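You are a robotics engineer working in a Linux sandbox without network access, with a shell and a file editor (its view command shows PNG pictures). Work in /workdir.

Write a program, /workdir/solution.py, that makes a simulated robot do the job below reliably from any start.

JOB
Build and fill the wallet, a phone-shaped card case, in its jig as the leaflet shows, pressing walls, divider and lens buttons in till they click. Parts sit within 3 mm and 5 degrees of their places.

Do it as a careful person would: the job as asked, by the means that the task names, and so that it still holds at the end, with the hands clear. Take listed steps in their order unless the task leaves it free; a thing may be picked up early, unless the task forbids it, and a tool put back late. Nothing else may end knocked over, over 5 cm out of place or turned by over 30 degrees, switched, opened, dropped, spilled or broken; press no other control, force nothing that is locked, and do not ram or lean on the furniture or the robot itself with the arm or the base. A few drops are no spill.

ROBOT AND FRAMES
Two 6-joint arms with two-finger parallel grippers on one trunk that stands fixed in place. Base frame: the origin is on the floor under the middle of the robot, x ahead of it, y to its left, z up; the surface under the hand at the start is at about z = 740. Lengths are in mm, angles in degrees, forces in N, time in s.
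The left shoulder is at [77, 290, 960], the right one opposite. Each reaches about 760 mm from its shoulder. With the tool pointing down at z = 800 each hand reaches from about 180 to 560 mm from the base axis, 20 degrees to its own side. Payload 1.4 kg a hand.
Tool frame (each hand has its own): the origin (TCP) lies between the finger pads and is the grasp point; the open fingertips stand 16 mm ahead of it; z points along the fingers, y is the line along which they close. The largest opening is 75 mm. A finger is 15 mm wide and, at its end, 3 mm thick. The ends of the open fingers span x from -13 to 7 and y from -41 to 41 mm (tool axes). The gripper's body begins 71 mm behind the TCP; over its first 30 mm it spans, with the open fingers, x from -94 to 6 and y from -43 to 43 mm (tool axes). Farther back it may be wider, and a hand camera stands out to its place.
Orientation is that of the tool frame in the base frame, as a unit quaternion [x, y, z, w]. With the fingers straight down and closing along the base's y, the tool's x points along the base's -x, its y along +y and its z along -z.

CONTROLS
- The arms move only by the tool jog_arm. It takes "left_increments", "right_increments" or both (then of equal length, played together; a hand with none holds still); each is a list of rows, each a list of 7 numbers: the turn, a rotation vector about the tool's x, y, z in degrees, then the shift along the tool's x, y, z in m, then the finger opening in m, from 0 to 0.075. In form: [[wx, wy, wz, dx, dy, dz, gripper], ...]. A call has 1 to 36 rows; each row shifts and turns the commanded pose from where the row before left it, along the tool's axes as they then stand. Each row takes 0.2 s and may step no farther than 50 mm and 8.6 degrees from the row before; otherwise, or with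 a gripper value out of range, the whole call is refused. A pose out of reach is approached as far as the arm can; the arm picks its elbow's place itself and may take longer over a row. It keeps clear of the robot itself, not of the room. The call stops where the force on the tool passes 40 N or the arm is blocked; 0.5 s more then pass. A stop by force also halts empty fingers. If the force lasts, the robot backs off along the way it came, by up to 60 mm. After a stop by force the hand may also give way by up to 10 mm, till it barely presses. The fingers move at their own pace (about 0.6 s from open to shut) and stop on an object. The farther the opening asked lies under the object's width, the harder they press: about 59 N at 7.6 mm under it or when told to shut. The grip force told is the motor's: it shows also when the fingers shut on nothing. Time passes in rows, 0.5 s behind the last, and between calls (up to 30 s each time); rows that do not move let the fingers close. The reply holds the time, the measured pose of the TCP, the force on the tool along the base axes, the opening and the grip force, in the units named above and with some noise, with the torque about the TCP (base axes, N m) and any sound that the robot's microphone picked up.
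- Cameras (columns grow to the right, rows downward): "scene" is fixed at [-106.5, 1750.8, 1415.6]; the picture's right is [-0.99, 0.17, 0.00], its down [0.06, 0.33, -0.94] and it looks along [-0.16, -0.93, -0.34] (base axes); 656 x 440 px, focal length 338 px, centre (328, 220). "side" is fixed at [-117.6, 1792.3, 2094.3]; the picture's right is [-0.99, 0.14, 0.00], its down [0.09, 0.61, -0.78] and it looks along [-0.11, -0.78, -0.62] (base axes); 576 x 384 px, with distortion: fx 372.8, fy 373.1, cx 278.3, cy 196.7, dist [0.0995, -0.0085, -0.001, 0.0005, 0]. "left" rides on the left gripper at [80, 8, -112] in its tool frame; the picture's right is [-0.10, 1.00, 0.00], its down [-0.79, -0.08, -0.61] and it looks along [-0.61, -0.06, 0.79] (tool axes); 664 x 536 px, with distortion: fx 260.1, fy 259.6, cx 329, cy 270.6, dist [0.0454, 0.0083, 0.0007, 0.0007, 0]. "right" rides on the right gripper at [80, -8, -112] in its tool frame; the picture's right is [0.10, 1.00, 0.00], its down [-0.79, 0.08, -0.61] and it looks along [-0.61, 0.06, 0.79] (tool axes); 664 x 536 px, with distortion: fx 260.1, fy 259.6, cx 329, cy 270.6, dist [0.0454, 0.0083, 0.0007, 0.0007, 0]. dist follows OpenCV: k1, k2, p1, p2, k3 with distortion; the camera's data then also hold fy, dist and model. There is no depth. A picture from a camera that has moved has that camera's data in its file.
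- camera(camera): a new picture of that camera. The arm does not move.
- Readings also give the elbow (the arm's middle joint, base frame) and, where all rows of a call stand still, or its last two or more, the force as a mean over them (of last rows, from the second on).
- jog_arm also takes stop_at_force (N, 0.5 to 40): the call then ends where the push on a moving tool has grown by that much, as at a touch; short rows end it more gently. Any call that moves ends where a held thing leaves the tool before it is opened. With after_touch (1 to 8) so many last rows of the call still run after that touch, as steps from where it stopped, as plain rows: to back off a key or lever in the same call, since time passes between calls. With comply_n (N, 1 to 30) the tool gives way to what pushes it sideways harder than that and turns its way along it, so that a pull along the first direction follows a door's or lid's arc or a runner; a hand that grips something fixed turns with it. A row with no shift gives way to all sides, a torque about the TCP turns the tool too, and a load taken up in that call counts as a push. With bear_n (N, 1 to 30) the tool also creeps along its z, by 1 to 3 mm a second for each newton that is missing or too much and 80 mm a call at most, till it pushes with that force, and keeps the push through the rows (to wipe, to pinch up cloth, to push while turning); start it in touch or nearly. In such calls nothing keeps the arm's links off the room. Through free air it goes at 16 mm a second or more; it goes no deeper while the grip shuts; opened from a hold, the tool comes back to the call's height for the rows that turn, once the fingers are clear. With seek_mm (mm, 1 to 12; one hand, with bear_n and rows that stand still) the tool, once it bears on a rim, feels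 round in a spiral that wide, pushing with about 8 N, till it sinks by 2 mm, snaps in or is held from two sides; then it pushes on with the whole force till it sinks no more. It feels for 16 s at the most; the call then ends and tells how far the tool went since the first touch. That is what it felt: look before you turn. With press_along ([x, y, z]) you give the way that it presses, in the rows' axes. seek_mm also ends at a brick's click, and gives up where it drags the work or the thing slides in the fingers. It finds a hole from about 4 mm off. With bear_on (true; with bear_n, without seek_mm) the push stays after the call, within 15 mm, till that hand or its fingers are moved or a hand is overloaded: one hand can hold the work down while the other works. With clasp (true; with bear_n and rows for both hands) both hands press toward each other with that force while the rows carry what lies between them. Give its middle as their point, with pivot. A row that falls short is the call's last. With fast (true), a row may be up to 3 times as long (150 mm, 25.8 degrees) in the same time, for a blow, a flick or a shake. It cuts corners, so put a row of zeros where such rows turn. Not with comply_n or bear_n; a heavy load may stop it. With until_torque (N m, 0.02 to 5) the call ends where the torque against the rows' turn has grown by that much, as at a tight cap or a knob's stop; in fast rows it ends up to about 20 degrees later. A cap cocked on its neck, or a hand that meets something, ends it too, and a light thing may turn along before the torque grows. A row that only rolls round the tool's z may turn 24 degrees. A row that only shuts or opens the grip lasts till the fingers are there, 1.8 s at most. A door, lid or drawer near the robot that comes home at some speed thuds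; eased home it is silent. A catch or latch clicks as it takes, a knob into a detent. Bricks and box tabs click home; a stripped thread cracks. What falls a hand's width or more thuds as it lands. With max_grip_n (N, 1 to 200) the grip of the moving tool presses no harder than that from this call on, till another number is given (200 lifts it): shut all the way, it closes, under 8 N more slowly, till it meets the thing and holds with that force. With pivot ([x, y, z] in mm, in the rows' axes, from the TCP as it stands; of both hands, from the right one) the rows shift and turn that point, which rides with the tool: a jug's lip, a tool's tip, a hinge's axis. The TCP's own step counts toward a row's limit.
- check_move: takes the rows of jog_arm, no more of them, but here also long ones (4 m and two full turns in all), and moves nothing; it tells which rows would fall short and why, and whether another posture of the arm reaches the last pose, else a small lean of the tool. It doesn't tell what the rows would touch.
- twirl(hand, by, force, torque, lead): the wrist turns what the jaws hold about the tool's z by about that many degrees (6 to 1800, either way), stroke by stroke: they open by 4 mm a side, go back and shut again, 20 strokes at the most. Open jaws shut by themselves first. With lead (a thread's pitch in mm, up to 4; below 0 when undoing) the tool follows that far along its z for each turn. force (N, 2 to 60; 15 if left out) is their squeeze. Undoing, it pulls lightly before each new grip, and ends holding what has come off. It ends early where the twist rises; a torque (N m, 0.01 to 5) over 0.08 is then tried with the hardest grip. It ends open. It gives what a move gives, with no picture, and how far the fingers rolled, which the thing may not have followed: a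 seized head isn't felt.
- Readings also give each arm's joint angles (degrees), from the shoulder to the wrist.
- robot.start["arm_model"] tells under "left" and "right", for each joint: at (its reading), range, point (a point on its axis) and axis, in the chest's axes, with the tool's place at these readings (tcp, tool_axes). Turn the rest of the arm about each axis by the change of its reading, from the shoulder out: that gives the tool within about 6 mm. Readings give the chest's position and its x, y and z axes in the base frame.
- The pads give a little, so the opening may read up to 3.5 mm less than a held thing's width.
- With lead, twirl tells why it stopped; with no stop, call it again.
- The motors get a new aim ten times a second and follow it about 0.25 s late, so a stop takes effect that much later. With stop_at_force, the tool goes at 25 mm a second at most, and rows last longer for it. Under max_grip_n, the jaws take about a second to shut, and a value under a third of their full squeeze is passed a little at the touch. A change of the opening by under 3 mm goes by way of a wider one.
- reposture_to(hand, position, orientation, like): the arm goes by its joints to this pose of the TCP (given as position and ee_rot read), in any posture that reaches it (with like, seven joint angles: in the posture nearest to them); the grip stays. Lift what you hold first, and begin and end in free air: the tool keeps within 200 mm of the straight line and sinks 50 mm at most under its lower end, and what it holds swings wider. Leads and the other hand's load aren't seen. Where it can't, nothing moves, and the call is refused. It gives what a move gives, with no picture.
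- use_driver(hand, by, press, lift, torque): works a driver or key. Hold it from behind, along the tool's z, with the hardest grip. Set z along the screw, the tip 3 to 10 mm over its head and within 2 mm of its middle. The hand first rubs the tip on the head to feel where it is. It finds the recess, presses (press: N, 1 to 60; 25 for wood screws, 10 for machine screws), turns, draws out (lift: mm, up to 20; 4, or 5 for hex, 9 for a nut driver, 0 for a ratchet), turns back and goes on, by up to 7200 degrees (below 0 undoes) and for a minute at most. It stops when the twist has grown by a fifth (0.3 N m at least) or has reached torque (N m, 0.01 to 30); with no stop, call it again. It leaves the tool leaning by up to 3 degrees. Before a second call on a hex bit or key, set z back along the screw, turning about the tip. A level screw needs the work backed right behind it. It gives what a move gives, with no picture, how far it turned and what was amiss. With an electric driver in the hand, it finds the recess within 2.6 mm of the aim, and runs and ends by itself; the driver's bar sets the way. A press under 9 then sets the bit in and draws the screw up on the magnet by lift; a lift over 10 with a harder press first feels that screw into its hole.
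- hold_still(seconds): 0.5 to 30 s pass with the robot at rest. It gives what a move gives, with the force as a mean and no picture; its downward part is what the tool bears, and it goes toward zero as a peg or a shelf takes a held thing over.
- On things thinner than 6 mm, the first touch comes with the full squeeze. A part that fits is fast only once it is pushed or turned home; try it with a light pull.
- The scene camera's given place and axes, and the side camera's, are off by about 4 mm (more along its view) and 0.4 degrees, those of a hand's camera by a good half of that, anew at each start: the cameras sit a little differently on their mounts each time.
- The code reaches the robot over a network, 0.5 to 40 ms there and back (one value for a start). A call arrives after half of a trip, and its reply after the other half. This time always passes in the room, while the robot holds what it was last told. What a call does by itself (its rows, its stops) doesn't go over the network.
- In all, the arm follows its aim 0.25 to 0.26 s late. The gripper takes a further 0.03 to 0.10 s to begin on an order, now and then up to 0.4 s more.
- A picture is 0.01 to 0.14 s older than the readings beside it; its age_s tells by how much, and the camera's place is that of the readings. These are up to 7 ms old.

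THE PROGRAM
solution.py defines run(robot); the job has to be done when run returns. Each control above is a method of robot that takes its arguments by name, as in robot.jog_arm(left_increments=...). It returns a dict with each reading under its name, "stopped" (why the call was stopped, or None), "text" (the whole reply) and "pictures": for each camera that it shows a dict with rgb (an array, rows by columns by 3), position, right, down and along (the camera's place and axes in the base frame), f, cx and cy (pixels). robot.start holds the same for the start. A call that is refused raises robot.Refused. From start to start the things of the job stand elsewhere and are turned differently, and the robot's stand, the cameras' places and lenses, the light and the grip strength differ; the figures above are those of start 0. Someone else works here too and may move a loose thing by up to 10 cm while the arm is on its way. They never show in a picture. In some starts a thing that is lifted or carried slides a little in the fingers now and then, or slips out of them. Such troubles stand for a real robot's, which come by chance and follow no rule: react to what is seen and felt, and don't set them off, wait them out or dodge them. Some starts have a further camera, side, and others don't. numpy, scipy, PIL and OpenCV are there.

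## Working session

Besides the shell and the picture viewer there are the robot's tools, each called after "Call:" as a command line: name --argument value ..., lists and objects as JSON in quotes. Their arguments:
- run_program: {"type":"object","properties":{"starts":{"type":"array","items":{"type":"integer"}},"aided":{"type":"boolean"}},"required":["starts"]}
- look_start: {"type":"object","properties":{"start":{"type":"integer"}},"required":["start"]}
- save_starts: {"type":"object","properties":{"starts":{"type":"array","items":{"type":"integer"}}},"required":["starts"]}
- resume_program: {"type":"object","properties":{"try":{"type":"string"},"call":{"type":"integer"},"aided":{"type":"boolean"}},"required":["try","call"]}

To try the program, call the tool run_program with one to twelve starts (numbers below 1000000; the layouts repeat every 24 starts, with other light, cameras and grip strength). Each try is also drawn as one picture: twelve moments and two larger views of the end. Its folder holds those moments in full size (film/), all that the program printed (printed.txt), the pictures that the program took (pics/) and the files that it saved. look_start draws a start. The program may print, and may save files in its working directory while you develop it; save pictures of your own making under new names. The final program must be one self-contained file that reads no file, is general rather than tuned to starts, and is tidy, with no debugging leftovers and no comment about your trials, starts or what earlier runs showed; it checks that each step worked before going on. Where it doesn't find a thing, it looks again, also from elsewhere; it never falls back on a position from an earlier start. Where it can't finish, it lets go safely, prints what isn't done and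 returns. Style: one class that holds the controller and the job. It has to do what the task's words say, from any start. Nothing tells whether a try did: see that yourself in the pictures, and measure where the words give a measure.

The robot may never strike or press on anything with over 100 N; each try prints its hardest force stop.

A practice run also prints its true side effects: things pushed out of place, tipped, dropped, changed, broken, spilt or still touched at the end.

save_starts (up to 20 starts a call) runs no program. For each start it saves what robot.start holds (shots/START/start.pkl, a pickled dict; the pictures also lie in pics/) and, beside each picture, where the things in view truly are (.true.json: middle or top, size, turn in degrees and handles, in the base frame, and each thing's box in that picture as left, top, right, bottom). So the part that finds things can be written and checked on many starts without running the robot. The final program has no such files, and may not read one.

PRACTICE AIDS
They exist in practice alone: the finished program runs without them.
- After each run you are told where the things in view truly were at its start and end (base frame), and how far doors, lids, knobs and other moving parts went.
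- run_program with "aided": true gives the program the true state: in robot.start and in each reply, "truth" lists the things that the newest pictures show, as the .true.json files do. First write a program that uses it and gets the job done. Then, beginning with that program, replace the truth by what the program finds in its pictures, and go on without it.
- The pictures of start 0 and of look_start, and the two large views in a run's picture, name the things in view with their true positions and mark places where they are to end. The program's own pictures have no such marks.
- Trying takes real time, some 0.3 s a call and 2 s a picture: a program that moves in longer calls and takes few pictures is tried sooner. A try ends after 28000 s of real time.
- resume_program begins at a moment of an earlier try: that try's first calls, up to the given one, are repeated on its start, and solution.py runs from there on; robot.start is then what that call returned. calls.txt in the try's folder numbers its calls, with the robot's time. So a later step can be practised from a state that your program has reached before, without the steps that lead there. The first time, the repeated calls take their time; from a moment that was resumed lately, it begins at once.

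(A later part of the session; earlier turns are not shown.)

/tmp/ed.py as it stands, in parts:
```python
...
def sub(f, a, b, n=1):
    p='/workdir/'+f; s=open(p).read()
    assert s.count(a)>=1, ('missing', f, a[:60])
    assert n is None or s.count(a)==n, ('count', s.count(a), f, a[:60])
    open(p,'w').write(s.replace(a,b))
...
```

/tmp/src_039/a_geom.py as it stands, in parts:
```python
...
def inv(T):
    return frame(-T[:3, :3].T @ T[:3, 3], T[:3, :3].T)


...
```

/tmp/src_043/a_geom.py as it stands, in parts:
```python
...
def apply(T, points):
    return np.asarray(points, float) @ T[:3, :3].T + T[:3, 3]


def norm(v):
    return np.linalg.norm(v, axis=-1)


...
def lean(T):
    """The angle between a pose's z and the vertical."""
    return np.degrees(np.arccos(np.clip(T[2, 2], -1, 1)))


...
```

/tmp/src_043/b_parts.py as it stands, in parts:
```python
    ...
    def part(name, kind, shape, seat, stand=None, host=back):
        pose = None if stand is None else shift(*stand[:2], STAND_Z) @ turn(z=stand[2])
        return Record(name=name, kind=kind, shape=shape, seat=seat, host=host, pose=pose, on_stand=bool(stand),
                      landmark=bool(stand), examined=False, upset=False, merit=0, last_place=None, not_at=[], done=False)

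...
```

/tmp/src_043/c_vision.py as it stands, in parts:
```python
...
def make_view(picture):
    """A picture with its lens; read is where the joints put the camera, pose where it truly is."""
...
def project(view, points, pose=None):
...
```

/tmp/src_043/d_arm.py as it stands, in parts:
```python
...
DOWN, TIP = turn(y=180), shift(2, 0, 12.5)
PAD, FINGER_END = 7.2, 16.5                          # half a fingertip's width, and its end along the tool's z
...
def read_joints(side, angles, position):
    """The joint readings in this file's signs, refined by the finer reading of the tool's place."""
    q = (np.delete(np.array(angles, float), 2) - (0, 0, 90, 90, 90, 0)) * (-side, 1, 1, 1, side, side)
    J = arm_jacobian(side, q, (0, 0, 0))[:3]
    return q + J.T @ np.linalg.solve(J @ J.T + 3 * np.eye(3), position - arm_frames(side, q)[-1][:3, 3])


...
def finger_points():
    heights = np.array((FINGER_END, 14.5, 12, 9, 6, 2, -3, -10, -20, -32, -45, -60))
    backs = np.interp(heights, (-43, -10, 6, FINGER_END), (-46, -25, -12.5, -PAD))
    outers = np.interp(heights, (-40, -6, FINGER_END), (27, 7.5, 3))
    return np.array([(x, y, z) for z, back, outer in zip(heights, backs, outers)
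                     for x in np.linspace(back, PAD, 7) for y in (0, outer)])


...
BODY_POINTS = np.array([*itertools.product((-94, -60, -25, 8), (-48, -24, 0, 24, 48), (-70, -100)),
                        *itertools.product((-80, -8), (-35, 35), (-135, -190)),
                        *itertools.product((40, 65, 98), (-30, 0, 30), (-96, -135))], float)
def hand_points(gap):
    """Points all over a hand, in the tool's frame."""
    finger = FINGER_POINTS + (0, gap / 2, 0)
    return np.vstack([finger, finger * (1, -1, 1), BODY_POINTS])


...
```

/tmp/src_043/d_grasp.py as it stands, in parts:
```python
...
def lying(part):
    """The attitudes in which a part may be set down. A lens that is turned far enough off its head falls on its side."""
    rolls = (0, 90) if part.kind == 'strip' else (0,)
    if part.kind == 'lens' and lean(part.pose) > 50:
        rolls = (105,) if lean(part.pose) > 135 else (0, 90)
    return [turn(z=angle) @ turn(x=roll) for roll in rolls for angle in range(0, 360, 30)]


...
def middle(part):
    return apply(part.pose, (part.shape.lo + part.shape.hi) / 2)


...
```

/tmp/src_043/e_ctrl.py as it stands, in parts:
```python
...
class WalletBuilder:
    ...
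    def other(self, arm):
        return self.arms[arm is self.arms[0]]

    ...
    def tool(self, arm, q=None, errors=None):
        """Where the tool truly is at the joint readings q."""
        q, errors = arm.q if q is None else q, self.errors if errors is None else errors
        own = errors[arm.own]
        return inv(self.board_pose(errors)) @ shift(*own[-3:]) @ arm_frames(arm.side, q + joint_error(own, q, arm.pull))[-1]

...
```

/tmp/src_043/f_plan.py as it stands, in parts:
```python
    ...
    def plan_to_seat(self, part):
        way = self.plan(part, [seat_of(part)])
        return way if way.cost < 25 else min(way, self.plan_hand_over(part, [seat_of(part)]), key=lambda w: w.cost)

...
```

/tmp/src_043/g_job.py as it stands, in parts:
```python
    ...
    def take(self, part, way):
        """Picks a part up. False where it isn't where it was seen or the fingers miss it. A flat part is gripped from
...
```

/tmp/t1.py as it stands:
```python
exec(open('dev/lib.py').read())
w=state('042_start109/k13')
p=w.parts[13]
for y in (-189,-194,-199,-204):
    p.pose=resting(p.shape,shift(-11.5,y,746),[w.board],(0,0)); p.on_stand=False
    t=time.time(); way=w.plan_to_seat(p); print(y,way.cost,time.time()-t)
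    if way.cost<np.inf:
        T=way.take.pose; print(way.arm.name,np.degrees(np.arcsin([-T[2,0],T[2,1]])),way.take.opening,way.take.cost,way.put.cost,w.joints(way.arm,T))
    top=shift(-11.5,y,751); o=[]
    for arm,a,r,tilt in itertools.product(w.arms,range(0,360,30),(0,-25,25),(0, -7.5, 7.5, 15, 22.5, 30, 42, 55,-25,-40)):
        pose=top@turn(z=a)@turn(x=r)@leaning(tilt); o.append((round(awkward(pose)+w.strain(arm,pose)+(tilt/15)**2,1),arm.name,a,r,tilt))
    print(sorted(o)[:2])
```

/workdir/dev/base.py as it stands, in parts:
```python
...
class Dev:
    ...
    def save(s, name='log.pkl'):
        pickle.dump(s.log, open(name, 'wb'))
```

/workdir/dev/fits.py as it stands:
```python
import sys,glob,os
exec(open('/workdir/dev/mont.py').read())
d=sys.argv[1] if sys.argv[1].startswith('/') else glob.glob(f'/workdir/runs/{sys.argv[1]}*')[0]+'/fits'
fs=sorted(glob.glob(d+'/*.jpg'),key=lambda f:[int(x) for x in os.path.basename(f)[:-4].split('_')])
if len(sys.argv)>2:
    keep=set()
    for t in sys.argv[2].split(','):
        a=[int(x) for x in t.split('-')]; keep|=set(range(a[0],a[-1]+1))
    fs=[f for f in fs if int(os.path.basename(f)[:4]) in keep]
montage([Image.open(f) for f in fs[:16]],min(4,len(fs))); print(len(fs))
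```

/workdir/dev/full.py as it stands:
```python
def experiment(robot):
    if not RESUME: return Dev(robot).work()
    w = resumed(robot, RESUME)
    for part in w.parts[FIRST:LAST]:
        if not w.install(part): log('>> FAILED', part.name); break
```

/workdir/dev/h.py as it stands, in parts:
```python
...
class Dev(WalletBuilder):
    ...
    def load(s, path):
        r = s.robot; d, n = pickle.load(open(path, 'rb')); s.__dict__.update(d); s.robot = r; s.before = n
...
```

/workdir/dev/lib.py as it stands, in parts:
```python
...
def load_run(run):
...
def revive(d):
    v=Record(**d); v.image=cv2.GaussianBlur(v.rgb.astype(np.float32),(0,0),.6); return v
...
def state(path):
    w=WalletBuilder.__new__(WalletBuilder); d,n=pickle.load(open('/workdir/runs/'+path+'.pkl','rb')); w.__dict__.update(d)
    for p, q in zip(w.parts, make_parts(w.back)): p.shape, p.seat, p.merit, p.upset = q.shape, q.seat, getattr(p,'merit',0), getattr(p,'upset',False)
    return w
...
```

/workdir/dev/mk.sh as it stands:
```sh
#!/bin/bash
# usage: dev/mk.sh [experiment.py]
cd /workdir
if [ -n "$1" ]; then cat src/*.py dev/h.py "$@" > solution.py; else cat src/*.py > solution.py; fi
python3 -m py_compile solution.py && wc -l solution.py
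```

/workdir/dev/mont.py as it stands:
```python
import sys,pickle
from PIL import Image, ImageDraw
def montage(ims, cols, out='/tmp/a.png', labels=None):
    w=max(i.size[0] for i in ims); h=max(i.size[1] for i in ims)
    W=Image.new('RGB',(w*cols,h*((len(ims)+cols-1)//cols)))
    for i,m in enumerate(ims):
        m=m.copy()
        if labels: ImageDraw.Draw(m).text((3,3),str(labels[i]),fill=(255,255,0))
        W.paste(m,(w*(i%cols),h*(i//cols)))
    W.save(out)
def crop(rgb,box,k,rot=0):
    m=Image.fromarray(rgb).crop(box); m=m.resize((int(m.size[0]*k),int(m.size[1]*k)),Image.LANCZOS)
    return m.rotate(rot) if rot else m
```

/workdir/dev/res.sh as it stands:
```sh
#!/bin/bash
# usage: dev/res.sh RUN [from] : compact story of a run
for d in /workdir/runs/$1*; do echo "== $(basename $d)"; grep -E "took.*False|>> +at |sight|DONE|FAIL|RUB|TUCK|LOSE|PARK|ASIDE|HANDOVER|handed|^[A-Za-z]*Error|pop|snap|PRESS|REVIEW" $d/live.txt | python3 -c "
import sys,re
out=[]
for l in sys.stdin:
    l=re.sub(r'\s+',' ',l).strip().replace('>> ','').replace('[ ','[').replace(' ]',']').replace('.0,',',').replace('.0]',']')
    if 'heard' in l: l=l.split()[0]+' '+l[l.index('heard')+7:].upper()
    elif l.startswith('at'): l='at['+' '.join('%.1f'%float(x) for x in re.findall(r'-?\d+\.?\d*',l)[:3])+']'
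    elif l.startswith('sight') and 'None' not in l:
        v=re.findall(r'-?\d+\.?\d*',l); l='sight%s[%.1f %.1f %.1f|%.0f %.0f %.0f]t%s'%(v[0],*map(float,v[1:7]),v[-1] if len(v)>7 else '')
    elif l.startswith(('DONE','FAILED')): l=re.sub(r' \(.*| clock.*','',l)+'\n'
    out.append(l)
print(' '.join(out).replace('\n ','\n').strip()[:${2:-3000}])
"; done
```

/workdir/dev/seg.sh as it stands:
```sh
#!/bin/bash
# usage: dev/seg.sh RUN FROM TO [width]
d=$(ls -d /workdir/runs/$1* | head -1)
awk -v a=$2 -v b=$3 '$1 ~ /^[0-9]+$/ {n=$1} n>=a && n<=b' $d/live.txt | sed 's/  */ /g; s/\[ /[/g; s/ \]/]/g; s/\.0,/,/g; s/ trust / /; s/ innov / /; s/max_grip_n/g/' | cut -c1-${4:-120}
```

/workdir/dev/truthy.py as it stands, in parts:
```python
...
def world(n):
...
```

```bash
cd /workdir; python3 dev/fits.py 043_start15 109-116; cp /tmp/a.png /tmp/b.png; python3 dev/fits.py 043_start23 181-188; python3 - <<'E'
from PIL import Image
a,b=Image.open('/tmp/a.png'),Image.open('/tmp/b.png')
c=Image.new('RGB',(max(a.width,b.width),a.height+b.height)); c.paste(b,(0,0)); c.paste(a,(0,b.height)); c.thumbnail((1400,1100)); c.save('/tmp/c.png'); print(c.size)
E
```

```text
4
4
(1360, 544)
```

View /tmp/c.png

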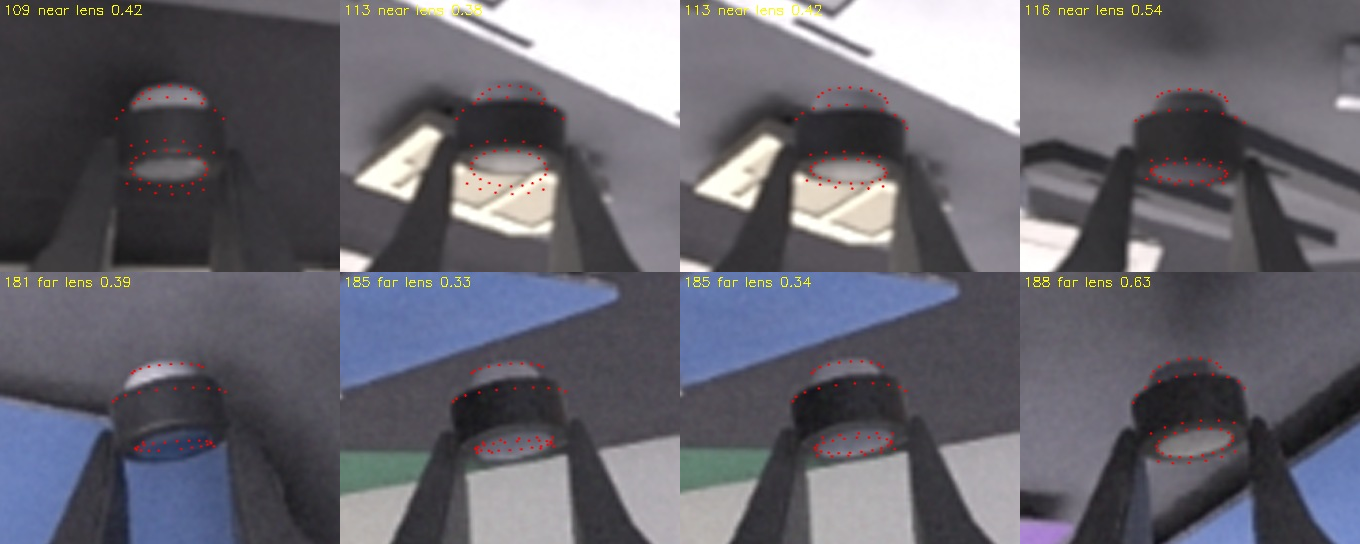

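```bash
cd /workdir; cat > /tmp/t3.py <<'E'
exec(open('dev/lib.py').read())
for run,k,calls,pt in (('043_start23','k12',(66,68,69,93),(58,-88,758.4)),('043_start15','k13',(100,102,104,105,106,107),(-42,25,761))):
    d,S,C=load_run(run); w=state(run+'/'+k); arm=w.arms[1]
    for n in calls:
        r=C[n-1][2]
        if 'right_position' not in r: continue
        arm.q=read_joints(arm.side,r['right_joint angles'],r['right_position']); T=w.tool(arm)
        B=apply(T,BODY_POINTS); i=B[:,2].argmin()
        print(run,n,'lean',round(lean(T@DOWN)),'tip',(T@TIP)[:3,3],'pt in tool',apply(inv(T),pt),'lowest',BODY_POINTS[i],B[i],r['right_force'])
E
python3 /tmp/t3.py; ls runs/043_start23/film; dev/seg.sh 043_start15 98 109 100
```

```text
043_start23 66 lean 38 tip [123.78  -7.48 771.16] pt in tool [-86.06 -20.62 -40.34] lowest [-94. -48. -70.] [ 22.11 -96.71 776.52] [-0.8, -0.8, 1.0]
043_start23 68 lean 38 tip [124.86  -6.12 766.12] pt in tool [-84.52 -20.56 -45.17] lowest [-94. -48. -70.] [ 22.98 -95.07 771.93] [-1.8, -0.6, 4.6]
043_start23 93 lean 38 tip [119.11  -1.22 763.06] pt in tool [-84.47 -11.9  -48.06] lowest [-94.  48. -70.] [ 100.85 -135.28  767.84] [-1.7, 1.8, 7.0]
043_start15 104 lean 8 tip [-16.84 137.19 750.79] pt in tool [109.88  35.45  -8.24] lowest [  8. -48. -70.] [ 38.45 125.96 828.01] [0.8, 0.7, 0.1]
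043_start15 106 lean 8 tip [-16.83 137.09 750.7 ] pt in tool [109.77  35.45  -8.29] lowest [  8. -48. -70.] [ 38.45 125.89 827.93] [-0.6, -0.6, 0.2]
043_start15 107 lean 9 tip [-17.36 139.34 750.24] pt in tool [111.85  35.1   -9.79] lowest [  8. -48. -70.] [ 38.47 127.42 826.97] [-0.7, -0.3, 1.1]
00_0s.png
01_25s.png
02_45s.png
03_66s.png
04_109s.png
05_167s.png
06_205s.png
07_244s.png
08_289s.png
09_338s.png
10_403s.png
11_464s.png
98 look r 0.83 [-0.3 1.22 1.98 0.11 0.4 -0.22]
>> find 98 near lens 2 0.81/0.77 lean 23 [-19. 132. 747.] ([507, -76, 747.0], -37, 27)
>> TAKE 98 near lens right cost 6.1 open 30 26 grip [0. 0. 2.] tilt 30 
99 jog r 15 tip [-19.58 134.39 769.41] F [0.7 0.8 0.] gap 30.0 0.0 
100 look r 0.85 [1.42 -1.79 -1.5 -0.21 -0.33 0.05]
 refit near lens 1 share 0.62 n 26 moved [0.46 -0.14 -0.01 -0.08 -0.03 0.14]
101 jog r 4 tip [-18.45 136.22 756.16] F [-2.7 -0.9 1.4] gap 30.0 0.0 
102 look r 0.85 [-1.16 -0.25 0.23 0.15 0.03 0.17]
103 jog r 5 tip [-17.81 135.98 751.47] F [-1.3 0.1 0.6] gap 30.0 0.1 
104 jog r 5 tip [-18.76 136.04 753.26] F [0.8 0.7 0.1] gap 30.0 0.0 
105 look r 0.85 [1.13 0.03 0.07 -0.01 -0.02 -0.1]
 converge True 3 0.75
106 jog r 1 {'g': 6} tip [-17.63 135.97 753.24] F [-0.6 -0.6 0.2] gap 16.4 6.8 
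107 jog r 1 {'g': 35} tip [-18.16 138.23 752.8] F [-0.7 -0.3 1.1] gap 15.5 33.3 
108 jog r 6 tip [-18.03 138.12 772.38] F [0. -0.1 -1.4] gap 15.5 32.8 
109 look r 0.77 [-0.15 1.51 -0.38 0.24 0.14 -0.33]
 refit near lens 1 share 0.42 n 14 moved [0.1 -0.05 -0.02 -0.01 0.02 -0.01]
>> measure 109 True changed [0.05 -0.1 0. -0.02 0.01 0.01]
>> took 109 True gap 15.5 [0.09 -0.1 0.72 -0.02 0.24 0.01]
```

```bash
cd /workdir; cat > /tmp/t3.py <<'E'
exec(open('dev/lib.py').read())
ims=[]
for run,k in (('043_start23','k13'),('043_start15','k12')):
    d,S,C=load_run(run); w=state(run+'/'+k); last=None; out=[]
    for n,c in enumerate(C):
        if 'right_position' in c[2]:
            for a in w.arms: a.q=read_joints(a.side,c[2][a.name+'_joint angles'],c[2][a.name+'_position']); a.gap=c[2][a.name+'_finger_gap']
        if c[0]=='camera':
            a=[a for a in w.arms if a.name==c[1]['camera']][0]; o=w.other(a)
            if w.tool(o)[2,3]<860 and o.gap<20 and n>70:
                v=make_view(c[2]['pictures'][a.name]); v.pose=w.tool(a)@a.mount
                P=project(v,apply(w.tool(o),hand_points(o.gap)))
                im=((v.rgb/255.)**.5*255).astype(np.uint8); im=cv2.resize(im,None,fx=2,fy=2,interpolation=cv2.INTER_CUBIC)
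                for p in P: cv2.circle(im,(int(2*p[0]),int(2*p[1])),2,(255,0,0),-1)
                t=project(v,apply(w.tool(o),np.array([(-85,-20,-45),(-85,20,-45),(-40,0,-60)],float)))
                for p in t[:2]: cv2.circle(im,(int(2*p[0]),int(2*p[1])),4,(0,255,0),-1)
                x,y=(2*t[2]).astype(int); out.append(Image.fromarray(im).crop((x-320,y-260,x+320,y+260)))
    ims+=out[:2]
c=Image.new('RGB',(1280,1040))
for i,im in enumerate(ims[:4]): c.paste(im,(i%2*640,i//2*520))
c.save('/tmp/a.png')
E
python3 /tmp/t3.py
```

```text
(no output)
```

View /tmp/a.png

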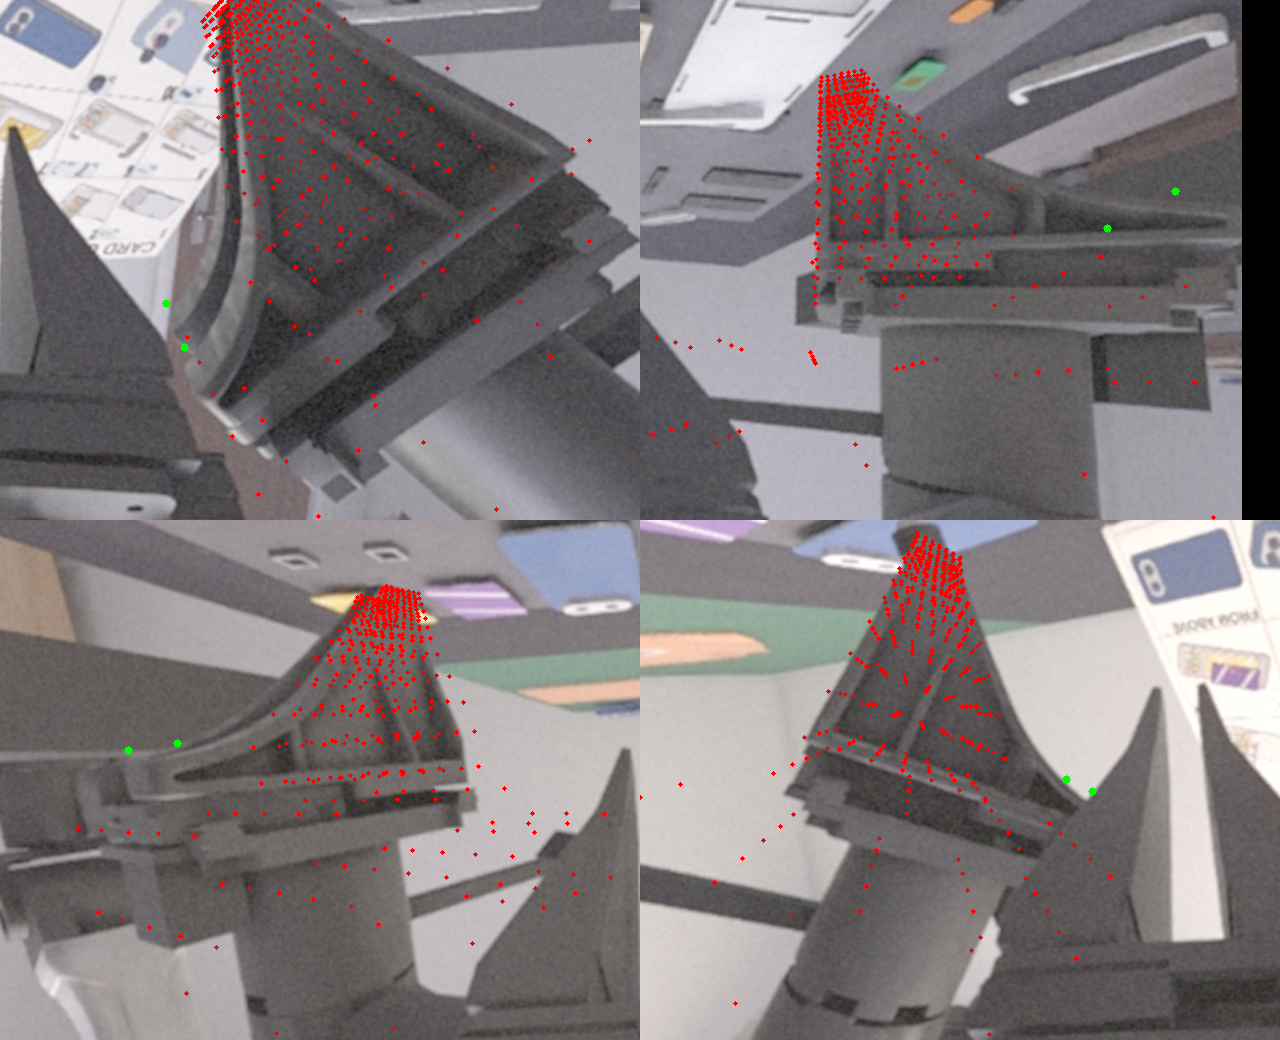

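```bash
cd /workdir; cat > /tmp/e1.py <<'E'
exec(open('dev/ed.py').read())
sub('src/d_arm.py','''    backs = np.interp(heights, (-43, -10, 6, FINGER_END), (-46, -25, -12.5, -PAD))''','''    backs = np.interp(heights, (-45, -10, 6, FINGER_END), (-90, -25, -12.5, -PAD))''')
sub('src/d_arm.py','''for x in np.linspace(back, PAD, 7) for y in (0, outer)])''','''for x in np.linspace(back, PAD, 7) for y in (0, outer * min(1, 1.5 + x / 80))])''')
E
python3 /tmp/e1.py; python3 /tmp/t1.py; (timeout 500 python3 dev/planall.py "[0,1,2,3,4,5,6,7,8,9,10,11]" > /tmp/p1.txt &  timeout 500 python3 dev/planall.py "[12,13,14,15,16,17,18,19,20,21,22,23]" > /tmp/p2.txt; wait); cat /tmp/p1.txt /tmp/p2.txt
```

```text
-189 11.58229496606771 0.6302094459533691
left [-22.06 -11.  ] 31.0 7.970894310464576 3.6114006556031337 [-53.14  46.    11.66 -36.37 -12.38   2.1 ]
[(np.float64(3.9), 'left', 30, -25, 0), (np.float64(4.0), 'left', 0, -25, 0)]
-194 inf 0.7212955951690674
[(np.float64(3.9), 'left', 30, -25, 0), (np.float64(4.0), 'left', 0, -25, 0)]
-199 inf 0.5300166606903076
[(np.float64(8.2), 'left', 150, 25, -25), (np.float64(8.3), 'left', 30, -25, -25)]
-204 inf 0.5230991840362549
[(np.float64(21.1), 'left', 30, -25, -40), (np.float64(inf), 'left', 0, -25, -40)]
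0 [525  55] (6:15)l16 l12 l11 l9 l17 l10 l6 l11 (8:16)r11 l17 r18 r9 r8 r7 20s
1 [425 -95] (5:8)r8 r3 r3 r3 r13 r4 lH16 (7:24)r13 (8:19)r8 r3 r3 r4 r3 r3 29s
2 [525 -95] (0:20)r9 r7 r5 r4 (4:inf) r14 (12:10)l13 r9 (8:16)r9 r5 r6 r8 r4 l15 28s
3 [375 -45] r7 r3 r3 r3 l15 r7 l5 l6 r10 r3 r3 r3 r2 r3 9s
4 [525 -95] (0:19)r8 r7 r5 r4 ? r14 r5 l12 (8:18)r11 r5 r6 r8 r4 l28 11s
5 [375 -45] r7 r3 r3 r3 r15 r18 (8:12)l5 l8 r7 r3 r3 r3 r3 r3 15s
6 [425 105] l9 l3 l3 l3 l15 lH19 l4 l5 l13 l6 r9 r6 r5 l3 9s
7 [475 -45] l19 r5 r4 r4 l17 r10 r6 l7 (8:14)r9 r5 r5 r5 r9 r6 11s
8 [525  55] l16 l12 l11 l9 l18 l29 l9 l9 r11 l17 r18 r9 l10 l8 8s
9 [525   5] (4:15)l20 r12 r9 r7 r16 l13 (8:17)l7 l11 r11 r13 r14 r8 r6 r6 18s
10 [425 105] l9 l3 l3 l3 l12 l5 l5 l4 l8 l6 r9 r6 l4 l4 8s
11 [475  55] l13 l7 l6 l5 l15 lH29 rH19 l6 l11 r10 r10 r7 l7 (13:inf) 20s
12 [475   5] (13:7)l15 r6 r5 r4 lH25 l10 l5 l17 r11 r7 r7 r6 r4 r4 12s
13 [375  55] (4:8)l8 l3 l3 l3 l12 (6:7)lH18 l4 l5 (8:11)l7 r4 r4 r4 l3 l12 37s
14 [375  55] (8:9)l8 l3 l3 l3 l12 l5 l4 r13 r7 r4 r4 r4 r3 l6 13s
15 [375 -95] r7 r3 r2 r2 r12 r7 r5 r6 l19 r3 r3 r3 r3 r7 8s
16 [375 105] l7 l3 l3 l3 l12 l6 rH15 l5 l7 l5 r6 r4 l3 l3 13s
17 [425 -95] (6:8)r8 r3 r3 r3 r14 r6 r4 r7 r10 r3 r3 r4 r2 r5 17s
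18 [375 -45] (8:8)r7 r3 r3 r3 r13 r7 l4 l5 r7 r3 r3 r3 r4 l4 14s
19 [425  55] l10 l4 l4 l4 l13 lH18 l5 l14 l18 r6 r6 r5 l4 r3 9s
20 [525  55] (8:16)l16 l12 l11 l9 l16 rH22 lH21 (7:19)l11 r11 l17 r18 r9 r8 r7 22s
21 [475 -45] l19 r5 r4 r4 lH30 l12 l7 l13 (12:7)l23 r5 r5 r5 r3 r5 13s
22 [425   5] l12 r4 r4 r3 (6:9)l15 l8 r4 r18 r7 r4 r5 r4 r3 r3 22s
23 [375  55] l8 l3 l3 l3 l13 l4 l4 l4 r9 r4 r4 r4 (12:70)(12:63)(12:63)(12:63) l3 232s
```

```bash
cd /workdir; diff <(cat /tmp/src_042/*.py) <(cat src/*.py) | grep '^>' | cut -c1-170
```

```text
>     backs = np.interp(heights, (-45, -10, 6, FINGER_END), (-90, -25, -12.5, -PAD))
>                      for x in np.linspace(back, PAD, 7) for y in (0, outer * min(1, 1.5 + x / 80))])
>     """Which of these points (base frame) lie in the slab that the arms stand on, or in the column under it."""
>     return (points[:, 0] < np.where(points[:, 2] > 787, 165, 148)) & (points[:, 2] < 856)
>     points = np.vstack([hand_points(26), np.linspace((80, 0, -112), (40, 0, 20), 12)])
>     if part.kind == 'lens':
>         turns += [(-11, 0), (11, 0)]
>     return [(shift(z=2) @ turn(x=roll) @ turn(z=yaw) @ shift(z=-2), (roll / (5 if part.kind == 'lens' else 10)) ** 2 + (yaw / 6) ** 2,
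>              abs(roll) / 10 + abs(yaw) / 4) for roll, yaw in turns]
>         for arm, grip, tilt in itertools.product(self.arms, grips, (0, -7.5, 7.5, 15, 22.5, 30, 42, 55, -25, -40)):
>         grips = [top @ turn(z=angle) @ turn(x=roll) for angle in range(0, 360, 30) for roll in (0, -25, 25)]
>         arm, tips = self.touch(part, grips, 0., (2, 2, 5), 1.5)
```

```bash
cd /workdir; cat > /tmp/e1.py <<'E'
exec(open('dev/ed.py').read())
sub('src/d_grasp.py','''    """The attitudes in which a part may be set down. A lens that is turned far enough off its head falls on its side."""''','''    """The attitudes in which a part may be set down. A lens is righted by stages: turned far enough off its head it
    falls on its side, and it also rests askew on the rims of its head and its peg."""''')
sub('src/d_grasp.py','''lean(part.pose) > 50:
        rolls = (105,) if lean(part.pose) > 135 else (0, 90)''','''lean(part.pose) > 35:
        rolls = (105,) if lean(part.pose) > 135 else (0, 48)''')
E
python3 /tmp/e1.py; cat > /tmp/t4.py <<'E'
exec(open('/workdir/dev/truthy.py').read())
w=world(2); p=w.parts[4]; print(p.truth['centre'],p.truth['tilt'],p.truth['yaw'],lean(p.pose),middle(p))
for q in w.parts[:4]: q.pose,q.done,q.on_stand=q.seat,True,False
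print([ (q.name,middle(q).round()) for q in w.parts[5:] if q.pose is not None and norm(middle(q)-middle(p))<120])
w=state('040_start2/k4'); p=w.parts[4]; print(middle(p),lean(p.pose)); way=w.plan_to_seat(p); print(way.cost, way.cost<99 and (way.second is not None, [b.name for b in way.take.blockers]))
E
timeout 100 python3 /tmp/t4.py & timeout 100 python3 dev/planall.py "[23]"; wait; dev/res.sh 040_start2 900 | sed -n 2,8p | cut -c1-200
```

```text
[659.0, -165.0, 749.0] 99 -180.0 90.0 [ 70.  134.  742.2]
[]
[ 70.78 133.15 748.72] 90.27514135795388
38.99186866734098 (True, [])
23 [375  55] l8 l3 l3 l3 l13 l4 l4 l4 r9 r4 r4 r4 (12:19)l6 l3 15s
PARK 37 near lens took 93 False gap 75.0 PARK 93 insert LOSE 132 insert at[0.6 -0.6 -1.9] sight172[0.5 -0.2 0.1|0 -1 -0]t0 DONE 172 insert
sight216[0.2 0.6 0.2|-0 -1 0]t0 DONE 216 red sim
sight253[-0.3 -0.8 0.9|-5 -1 0]t6 TUCK 253 1 sight270[-0.5 -0.6 0.1|-1 1 -0]t0 DONE 270 green sim
sight302[3.9 0.6 0.7|2 -7 -2]t8 TUCK 302 0 sight316[0.9 0.4 0.2|-2 -7 -2]t6 TUCK 316 0 sight329[0.5 0.6 -0.2|0 -1 2]t0 DONE 329 eject pin
HANDOVER 345 handed 369 left at[0.1 0.5 -0.5] at[0.5 0.3 -1.0] at[0.4 -0.8 -0.6] 417 SNAP 419 POP DONE 420 divider
PRESS 420 divider 428 SNAP HANDOVER 446 handed 463 right 476 SNAP DONE 481 far long wall
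511 SNAP DONE 514 near long wall
```

```bash
cd /workdir; cat /tmp/cfg.py; dev/mk.sh dev/full.py /tmp/cfg.py; rm -rf /tmp/src_044; cp -r src /tmp/src_044
```

```text
RESUME, FIRST, LAST = None, 0, 14
2230 solution.py
```

Call:
run_program --starts '[105,119,111,108]'

```text
start 105: the program ran to its end; ended at 1444 s after 805 calls; force stops 0; side effects: none; picture: runs/044_start105/film.png
truly, at the start (base frame, mm): sim pocket insert middle [609.0, 5.0, 759.0], turned 0.0 degrees; red sim card middle [437.0, 60.0, 756.0], turned -90.0 degrees; green sim card middle [437.0, 5.0, 756.0], turned -90.0 degrees; orange eject pin middle [437.0, -53.0, 757.0], turned -90.0 degrees; yellow travel card middle [433.0, -245.0, 756.0], turned -90.0 degrees; purple travel card middle [513.0, -245.0, 756.0], turned -90.0 degrees; blue wallet cover middle [605.0, -198.0, 761.0], turned -90.0 degrees; long wall strip middle [390.0, 103.0, 751.0], turned -117.0 degrees; long wall strip middle [429.0, 344.0, 750.0], turned 83.0 degrees; white end wall middle [503.0, 50.0, 758.0], turned 166.0 degrees; grey end wall middle [638.0, 275.0, 753.0], turned -95.0 degrees; divider strip middle [552.0, -58.0, 757.0], turned 40.0 degrees; black lens button middle [327.0, -260.0, 745.0], turned 85.0 degrees; black lens button middle [335.0, -179.0, 745.0], turned -85.0 degrees; slotted wallet back middle [525.0, 5.0, 751.0], turned -90.0 degrees; wallet parts board middle [525.0, 5.0, 748.0], turned -90.0 degrees
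truly, at the end (base frame, mm): sim pocket insert middle [525.0, -49.0, 754.0], turned -90.0 degrees; yellow travel card middle [526.0, 21.0, 754.0], turned -90.0 degrees; purple travel card middle [525.0, 22.0, 755.0], turned -90.0 degrees; blue wallet cover middle [525.0, 4.0, 765.0], turned -90.0 degrees; long wall strip middle [559.0, 5.0, 756.0], turned -90.0 degrees; long wall strip middle [491.0, 5.0, 756.0], turned -90.0 degrees; white end wall middle [525.0, -62.0, 756.0], turned -90.0 degrees; grey end wall middle [525.0, 72.0, 756.0], turned -90.0 degrees; divider strip middle [525.0, -26.0, 755.0], turned -90.0 degrees; black lens button middle [513.0, -51.0, 771.0], turned 129.0 degrees; black lens button middle [537.0, -52.0, 771.0], turned 140.0 degrees
The wallet is built and filled.
calls 805 real 1786 s in calls 1508 s

start 119: the program ran to its end; ended at 1556 s after 777 calls; force stops 0; side effects: none; picture: runs/044_start119/film.png
truly, at the start (base frame, mm): sim pocket insert middle [459.0, 55.0, 759.0], turned 0.0 degrees; red sim card middle [287.0, 110.0, 756.0], turned -90.0 degrees; green sim card middle [287.0, 55.0, 756.0], turned -90.0 degrees; orange eject pin middle [287.0, -3.0, 757.0], turned -90.0 degrees; yellow travel card middle [283.0, -195.0, 756.0], turned -90.0 degrees; purple travel card middle [363.0, -195.0, 756.0], turned -90.0 degrees; blue wallet cover middle [455.0, -148.0, 761.0], turned -90.0 degrees; long wall strip middle [403.0, 119.0, 757.0], turned 21.0 degrees; long wall strip middle [454.0, 308.0, 757.0], turned 143.0 degrees; white end wall middle [193.0, 50.0, 744.0], turned -32.0 degrees; grey end wall middle [354.0, 348.0, 755.0], turned -38.0 degrees; divider strip middle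 [526.0, 162.0, 744.0], turned 177.0 degrees; black lens button middle [233.0, -56.0, 748.0], turned 74.0 degrees; black lens button middle [297.0, 158.0, 754.0], turned -170.0 degrees; slotted wallet back middle [375.0, 55.0, 751.0], turned -90.0 degrees; wallet parts board middle [375.0, 55.0, 748.0], turned -90.0 degrees
truly, at the end (base frame, mm): sim pocket insert middle [375.0, 1.0, 754.0], turned -90.0 degrees; yellow travel card middle [375.0, 72.0, 754.0], turned -91.0 degrees; purple travel card middle [375.0, 72.0, 755.0], turned -91.0 degrees; blue wallet cover middle [375.0, 54.0, 765.0], turned -90.0 degrees; long wall strip middle [341.0, 55.0, 756.0], turned -91.0 degrees; long wall strip middle [409.0, 55.0, 756.0], turned 90.0 degrees; white end wall middle [375.0, -12.0, 756.0], turned -90.0 degrees; grey end wall middle [375.0, 122.0, 756.0], turned -90.0 degrees; black lens button middle [386.0, -2.0, 771.0], turned 96.0 degrees; black lens button middle [362.0, -1.0, 771.0], turned 36.0 degrees; slotted wallet back middle [375.0, 55.0, 751.0], turned -90.0 degrees; wallet parts board middle [375.0, 55.0, 748.0], turned -90.0 degrees
The wallet is built and filled.
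calls 777 real 1859 s in calls 1578 s

start 111: the program ran to its end; ended at 1732 s after 1032 calls; force stops 0; side effects: none; picture: runs/044_start111/film.png
truly, at the start (base frame, mm): sim pocket insert middle [459.0, -95.0, 759.0], turned 0.0 degrees; red sim card middle [287.0, -40.0, 756.0], turned -90.0 degrees; green sim card middle [287.0, -95.0, 756.0], turned -90.0 degrees; orange eject pin middle [287.0, -153.0, 757.0], turned -90.0 degrees; yellow travel card middle [283.0, -345.0, 756.0], turned -90.0 degrees; purple travel card middle [363.0, -345.0, 756.0], turned -90.0 degrees; blue wallet cover middle [455.0, -298.0, 761.0], turned -90.0 degrees; long wall strip middle [468.0, 19.0, 754.0], turned -114.0 degrees; long wall strip middle [340.0, 71.0, 757.0], turned -34.0 degrees; white end wall middle [197.0, -117.0, 744.0], turned 161.0 degrees; grey end wall middle [238.0, 23.0, 749.0], turned -58.0 degrees; divider strip middle [400.0, -53.0, 758.0], turned 124.0 degrees; black lens button middle [317.0, -94.0, 754.0], turned -3.0 degrees; black lens button middle [507.0, -76.0, 747.0], turned -37.0 degrees; slotted wallet back middle [375.0, -95.0, 751.0], turned -90.0 degrees; wallet parts board middle [375.0, -95.0, 748.0], turned -90.0 degrees
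truly, at the end (base frame, mm): sim pocket insert middle [375.0, -150.0, 754.0], turned -90.0 degrees; yellow travel card middle [375.0, -78.0, 754.0], turned -90.0 degrees; purple travel card middle [376.0, -80.0, 755.0], turned -90.0 degrees; blue wallet cover middle [374.0, -96.0, 765.0], turned -90.0 degrees; long wall strip middle [409.0, -96.0, 756.0], turned -90.0 degrees; long wall strip middle [340.0, -96.0, 756.0], turned -90.0 degrees; white end wall middle [374.0, -163.0, 756.0], turned -90.0 degrees; black lens button middle [362.0, -152.0, 771.0], turned -7.0 degrees; black lens button middle [386.0, -152.0, 771.0], turned -38.0 degrees; wallet parts board middle [375.0, -95.0, 748.0], turned -90.0 degrees; slotted wallet back middle [374.0, -96.0, 751.0], turned -90.0 degrees
The wallet is built and filled.
calls 1032 real 2092 s in calls 1801 s

start 108: the program ran to its end; ended at 1496 s after 835 calls; force stops 0; side effects: none; picture: runs/044_start108/film.png
truly, at the start (base frame, mm): sim pocket insert middle [559.0, 5.0, 759.0], turned 0.0 degrees; red sim card middle [387.0, 60.0, 756.0], turned -90.0 degrees; green sim card middle [387.0, 5.0, 756.0], turned -90.0 degrees; orange eject pin middle [387.0, -53.0, 757.0], turned -90.0 degrees; yellow travel card middle [383.0, -245.0, 756.0], turned -90.0 degrees; purple travel card middle [463.0, -245.0, 756.0], turned -90.0 degrees; blue wallet cover middle [555.0, -198.0, 761.0], turned -90.0 degrees; long wall strip middle [543.0, 301.0, 753.0], turned -95.0 degrees; long wall strip middle [471.0, 311.0, 752.0], turned 90.0 degrees; white end wall middle [290.0, 195.0, 744.0], turned -33.0 degrees; grey end wall middle [530.0, 94.0, 755.0], turned 126.0 degrees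; divider strip middle [372.0, 154.0, 751.0], turned 110.0 degrees; black lens button middle [314.0, -12.0, 745.0], turned -149.0 degrees; black lens button middle [466.0, -61.0, 756.0], turned -42.0 degrees; slotted wallet back middle [475.0, 5.0, 751.0], turned -90.0 degrees; wallet parts board middle [475.0, 5.0, 748.0], turned -90.0 degrees
truly, at the end (base frame, mm): sim pocket insert middle [474.0, -49.0, 754.0], turned -90.0 degrees; red sim card middle [491.0, -47.0, 756.0], turned -91.0 degrees; green sim card middle [472.0, -47.0, 756.0], turned -90.0 degrees; yellow travel card middle [475.0, 22.0, 754.0], turned -91.0 degrees; purple travel card middle [475.0, 21.0, 755.0], turned -91.0 degrees; blue wallet cover middle [475.0, 5.0, 765.0], turned -91.0 degrees; long wall strip middle [509.0, 5.0, 756.0], turned 90.0 degrees; long wall strip middle [441.0, 5.0, 756.0], turned -90.0 degrees; white end wall middle [475.0, -62.0, 756.0], turned -90.0 degrees; grey end wall middle [475.0, 72.0, 756.0], turned -90.0 degrees; divider strip middle [475.0, -26.0, 755.0], turned 89.0 degrees; black lens button middle [463.0, -51.0, 771.0], turned -163.0 degrees; black lens button middle [487.0, -51.0, 771.0], turned -46.0 degrees
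The wallet is built and filled.
calls 835 real 1876 s in calls 1624 s
```

```bash
cd /workdir; dev/res.sh 044 2600 | sed 's/PRESS [0-9]* [a-z]* \(long wall\|end wall\|lens\)/P/g; s/PRESS [0-9]* divider/P/g'
```

```text
== 044_start105
PARK 36 divider at[-1.2 0.7 -0.3] at[-0.4 -0.6 -1.7] sight110[0.2 -0.2 0.1|0 0 -0]t DONE 110 insert
sight139[0.7 -0.7 0.6|0 -0 0]t TUCK 139 1 sight158[0.7 -0.8 0.6|-0 -0 -0]t DONE 158 red sim
sight193[-0.4 0.4 0.3|3 0 0]t DONE 193 green sim
sight224[0.4 0.1 -0.0|-0 -1 -1]t DONE 224 eject pin
251 SNAP DONE 254 divider
300 SNAP DONE 303 far long wall
PARK 307 white end wall took 345 False gap 17.0 took 359 False gap 17.0 at[2.3 -1.4 -0.5] 405 SNAP DONE 408 near long wall
437 SNAP DONE 440 grey end wall
LOSE 444 white end wall at[-0.4 -0.5 -1.3] 484 SNAP 485 POP 486 SNAP DONE 487 white end wall
sight516[0.4 1.2 -0.2|-0 0 -0]t DONE 516 yellow card
sight547[-0.4 0.0 0.1|0 0 -0]t DONE 547 purple card
REVIEW 547 P P P P P sight594[0.5 -0.8 0.3|-1 -0 0]t sight600[-0.5 -0.6 0.2|-1 -0 0]t sight606[-0.2 -0.0 -0.2|-1 0 -1]t at[0.1 -0.6 -1.6] sight643[0.1 -0.1 -0.2|-0 0 -0]t DONE 643 cover
678 SNAP DONE 681 far lens
704 SNAP, POP DONE 707 near lens
P P P P P 747 SNAP REVIEW 749 P P P P P P sight804[0.2 -0.1 -0.1|0 -0 -0]t
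== 044_start108
PARK 36 far lens at[-0.5 0.1 -1.7] sight93[0.0 0.1 0.4|0 1 -0]t DONE 93 insert
sight127[-0.4 -0.7 0.5|-0 -1 0]t DONE 127 red sim
sight170[0.7 0.4 0.3|3 -1 0]t DONE 170 green sim
sight207[-0.2 1.1 0.5|9 1 0]t TUCK 207 1 sight228[-0.3 -0.6 -0.3|-1 1 -0]t DONE 228 eject pin
HANDOVER 243 handed 265 right 278 SNAP DONE 281 divider
309 SNAP DONE 312 far long wall
345 SNAP DONE 348 near long wall
at[-1.7 -0.0 2.3] at[-1.0 -0.4 2.2] at[-0.9 -0.1 2.1] at[-1.4 -1.0 1.4] at[-1.9 0.2 1.9] at[-0.6 -0.7 2.0] at[-1.2 -1.0 1.8] at[-1.9 -0.8 2.0] 517 SNAP DONE 520 grey end wall
at[-0.6 -0.1 -1.6] 554 SNAP DONE 557 white end wall
sight591[0.2 0.1 -0.0|-0 0 -0]t DONE 591 yellow card
sight622[0.8 0.5 0.1|0 0 -0]t DONE 622 purple card
REVIEW 622 sight628[-0.5 -0.6 0.3|-0 -1 0]t sight636[-0.5 -0.3 0.3|3 -2 -3]t sight644[-0.7 -0.4 0.0|-3 -1 1]t at[0.6 -0.3 -1.9] sight675[0.2 0.1 -0.2|-0 0 0]t DONE 675 cover
at[1.3 -0.7 -5.1] 704 SNAP 705 POP, POP 706 SNAP DONE 707 far lens
P P P P P 744 SNAP at[0.6 1.4 -1.5] 779 SNAP DONE 782 near lens
REVIEW 782 P 789 SNAP P P P P P sight834[0.2 0.5 -0.0|0 0 -0]t
== 044_start111
at[0.5 -0.8 -2.4] sight65[0.5 -0.3 0.3|0 0 0]t DONE 65 insert
sight92[-0.4 -0.3 0.5|0 -1 1]t DONE 92 red sim
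sight124[0.0 0.2 0.3|3 0 3]t DONE 124 green sim
sight158[-0.3 0.1 -0.2|0 0 -1]t DONE 158 eject pin
at[-0.2 -0.2 -1.8] 187 SNAP 189 POP DONE 190 divider
P P 203 SNAP at[-0.4 0.7 -1.4] 248 SNAP DONE 251 far long wall
at[-0.0 0.7 -1.7] 285 SNAP DONE 288 near long wall
321 SNAP DONE 324 grey end wall
352 SNAP 354 POP DONE 355 white end wall
P 362 SNAP sight397[-0.6 0.4 -0.0|0 -0 0]t DONE 397 yellow card
LOSE 409 purple card took 430 False gap 72.2 took 444 False gap 51.3 sight477[1.1 1.1 0.3|0 0 -0]t DONE 477 purple card
REVIEW 477 P P P P P sight523[-0.3 -0.4 0.3|0 0 0]t sight529[0.7 0.6 0.1|2 -1 -0]t sight535[-0.1 -0.2 -0.1|-2 1 0]t 558 POP at[0.2 -0.5 -1.8] P 568 SNAP sight574[0.3 -0.1 -0.1|0 0 0]t DONE 574 cover
at[-0.9 -0.4 -1.2] 608 POP 609 POP, SNAP DONE 612 far lens
P 620 SNAP P P P P P P P P P 713 POP P 721 SNAP P P P sight751[0.1 -0.1 -0.1|-0 -2 0]t P P P P P 804 POP P 812 SNAP P P P P 871 POP at[-1.1 -0.0 -1.6] 874 SNAP DONE 877 near lens
P 882 SNAP P P P P P P P P 953 POP 954 SNAP P P 972 POP 975 SNAP 976 SNAP REVIEW 977 P P P P P P sight1031[0.6 -0.8 -0.1|0 -0 -0]t
== 044_start119
at[-0.2 -0.6 -2.5] sight71[-0.1 -0.3 0.1|-0 -0 0]t DONE 71 insert
sight114[-0.4 -0.5 0.3|-0 1 -1]t DONE 114 red sim
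sight154[-1.9 0.1 1.0|-1 3 1]t TUCK 154 0 sight169[-0.1 -0.3 0.9|-5 -0 4]t TUCK 169 1 sight187[0.4 0.4 0.6|2 -0 2]t DONE 187 green sim
sight220[1.2 0.7 0.5|-0 -6 -1]t TUCK 220 0 sight236[1.1 0.4 0.5|-1 -6 -0]t TUCK 236 0 sight253[-0.8 0.5 -0.1|-0 0 2]t DONE 253 eject pin
took 267 False gap 19.0 HANDOVER 287 handed 305 right 317 SNAP DONE 320 divider
354 SNAP DONE 357 far long wall
384 SNAP DONE 387 near long wall
at[0.2 -0.5 -1.4] 421 SNAP DONE 424 grey end wall
452 SNAP DONE 455 white end wall
sight484[-0.2 -0.1 -0.1|-0 0 -0]t DONE 484 yellow card
sight514[-0.4 0.5 0.2|-0 0 -0]t DONE 514 purple card
REVIEW 514 sight523[0.6 -0.4 -0.1|2 0 -0]t sight531[0.6 -0.4 0.0|-1 -1 -1]t sight539[0.4 0.5 -0.3|-1 -0 1]t 561 POP at[0.3 -0.3 -1.9] P 571 SNAP sight579[0.1 0.0 -0.2|-0 -0 -0]t DONE 579 cover
PARK 584 far lens RUB 584 far lens [-11.89 32.92] 621 SNAP DONE 624 far lens
at[-0.4 0.0 -3.0] 653 POP at[0.7 -0.8 -0.9] at[0.3 -0.6 -0.9] 670 SNAP DONE 673 near lens
P P P P P 714 SNAP REVIEW 716 P P P P P P sight776[0.4 -0.2 -0.2|0 -0 0]t
```

```bash
cd /workdir; cat > dev/verify.py <<'E'
import sys
exec(open('/workdir/dev/lib.py').read())
rows=[]
for run in sys.argv[1:]:
    fs=sorted(glob.glob(f'/workdir/runs/{run}/case_*.pkl'),key=lambda f:int(f.split('_')[-1][:-4]))
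    vs=pickle.load(open(fs[-2],'rb'))[0]; row=[]
    for d in vs[:3]:
        v=revive(d); c=project(v,np.array((50,0,755.))); e=project(v,np.array([(80,38,755.),(80,-38,755),(25,38,755),(25,-38,755)])); w=int(np.abs(e-c).max())+6
        row.append(Image.fromarray(v.rgb).crop((int(c[0]-w),int(c[1]-.75*w),int(c[0]+w),int(c[1]+.75*w))).resize((400,300),Image.LANCZOS))
    rows.append(row)
im=Image.new('RGB',(1200,300*len(rows)))
for j,row in enumerate(rows):
    for i,r in enumerate(row): im.paste(r,(400*i,300*j))
im.save('/tmp/a.png')
E
python3 dev/verify.py 042_start110 044_start105 044_start119 044_start111 044_start108
```

```text
(no output)
```

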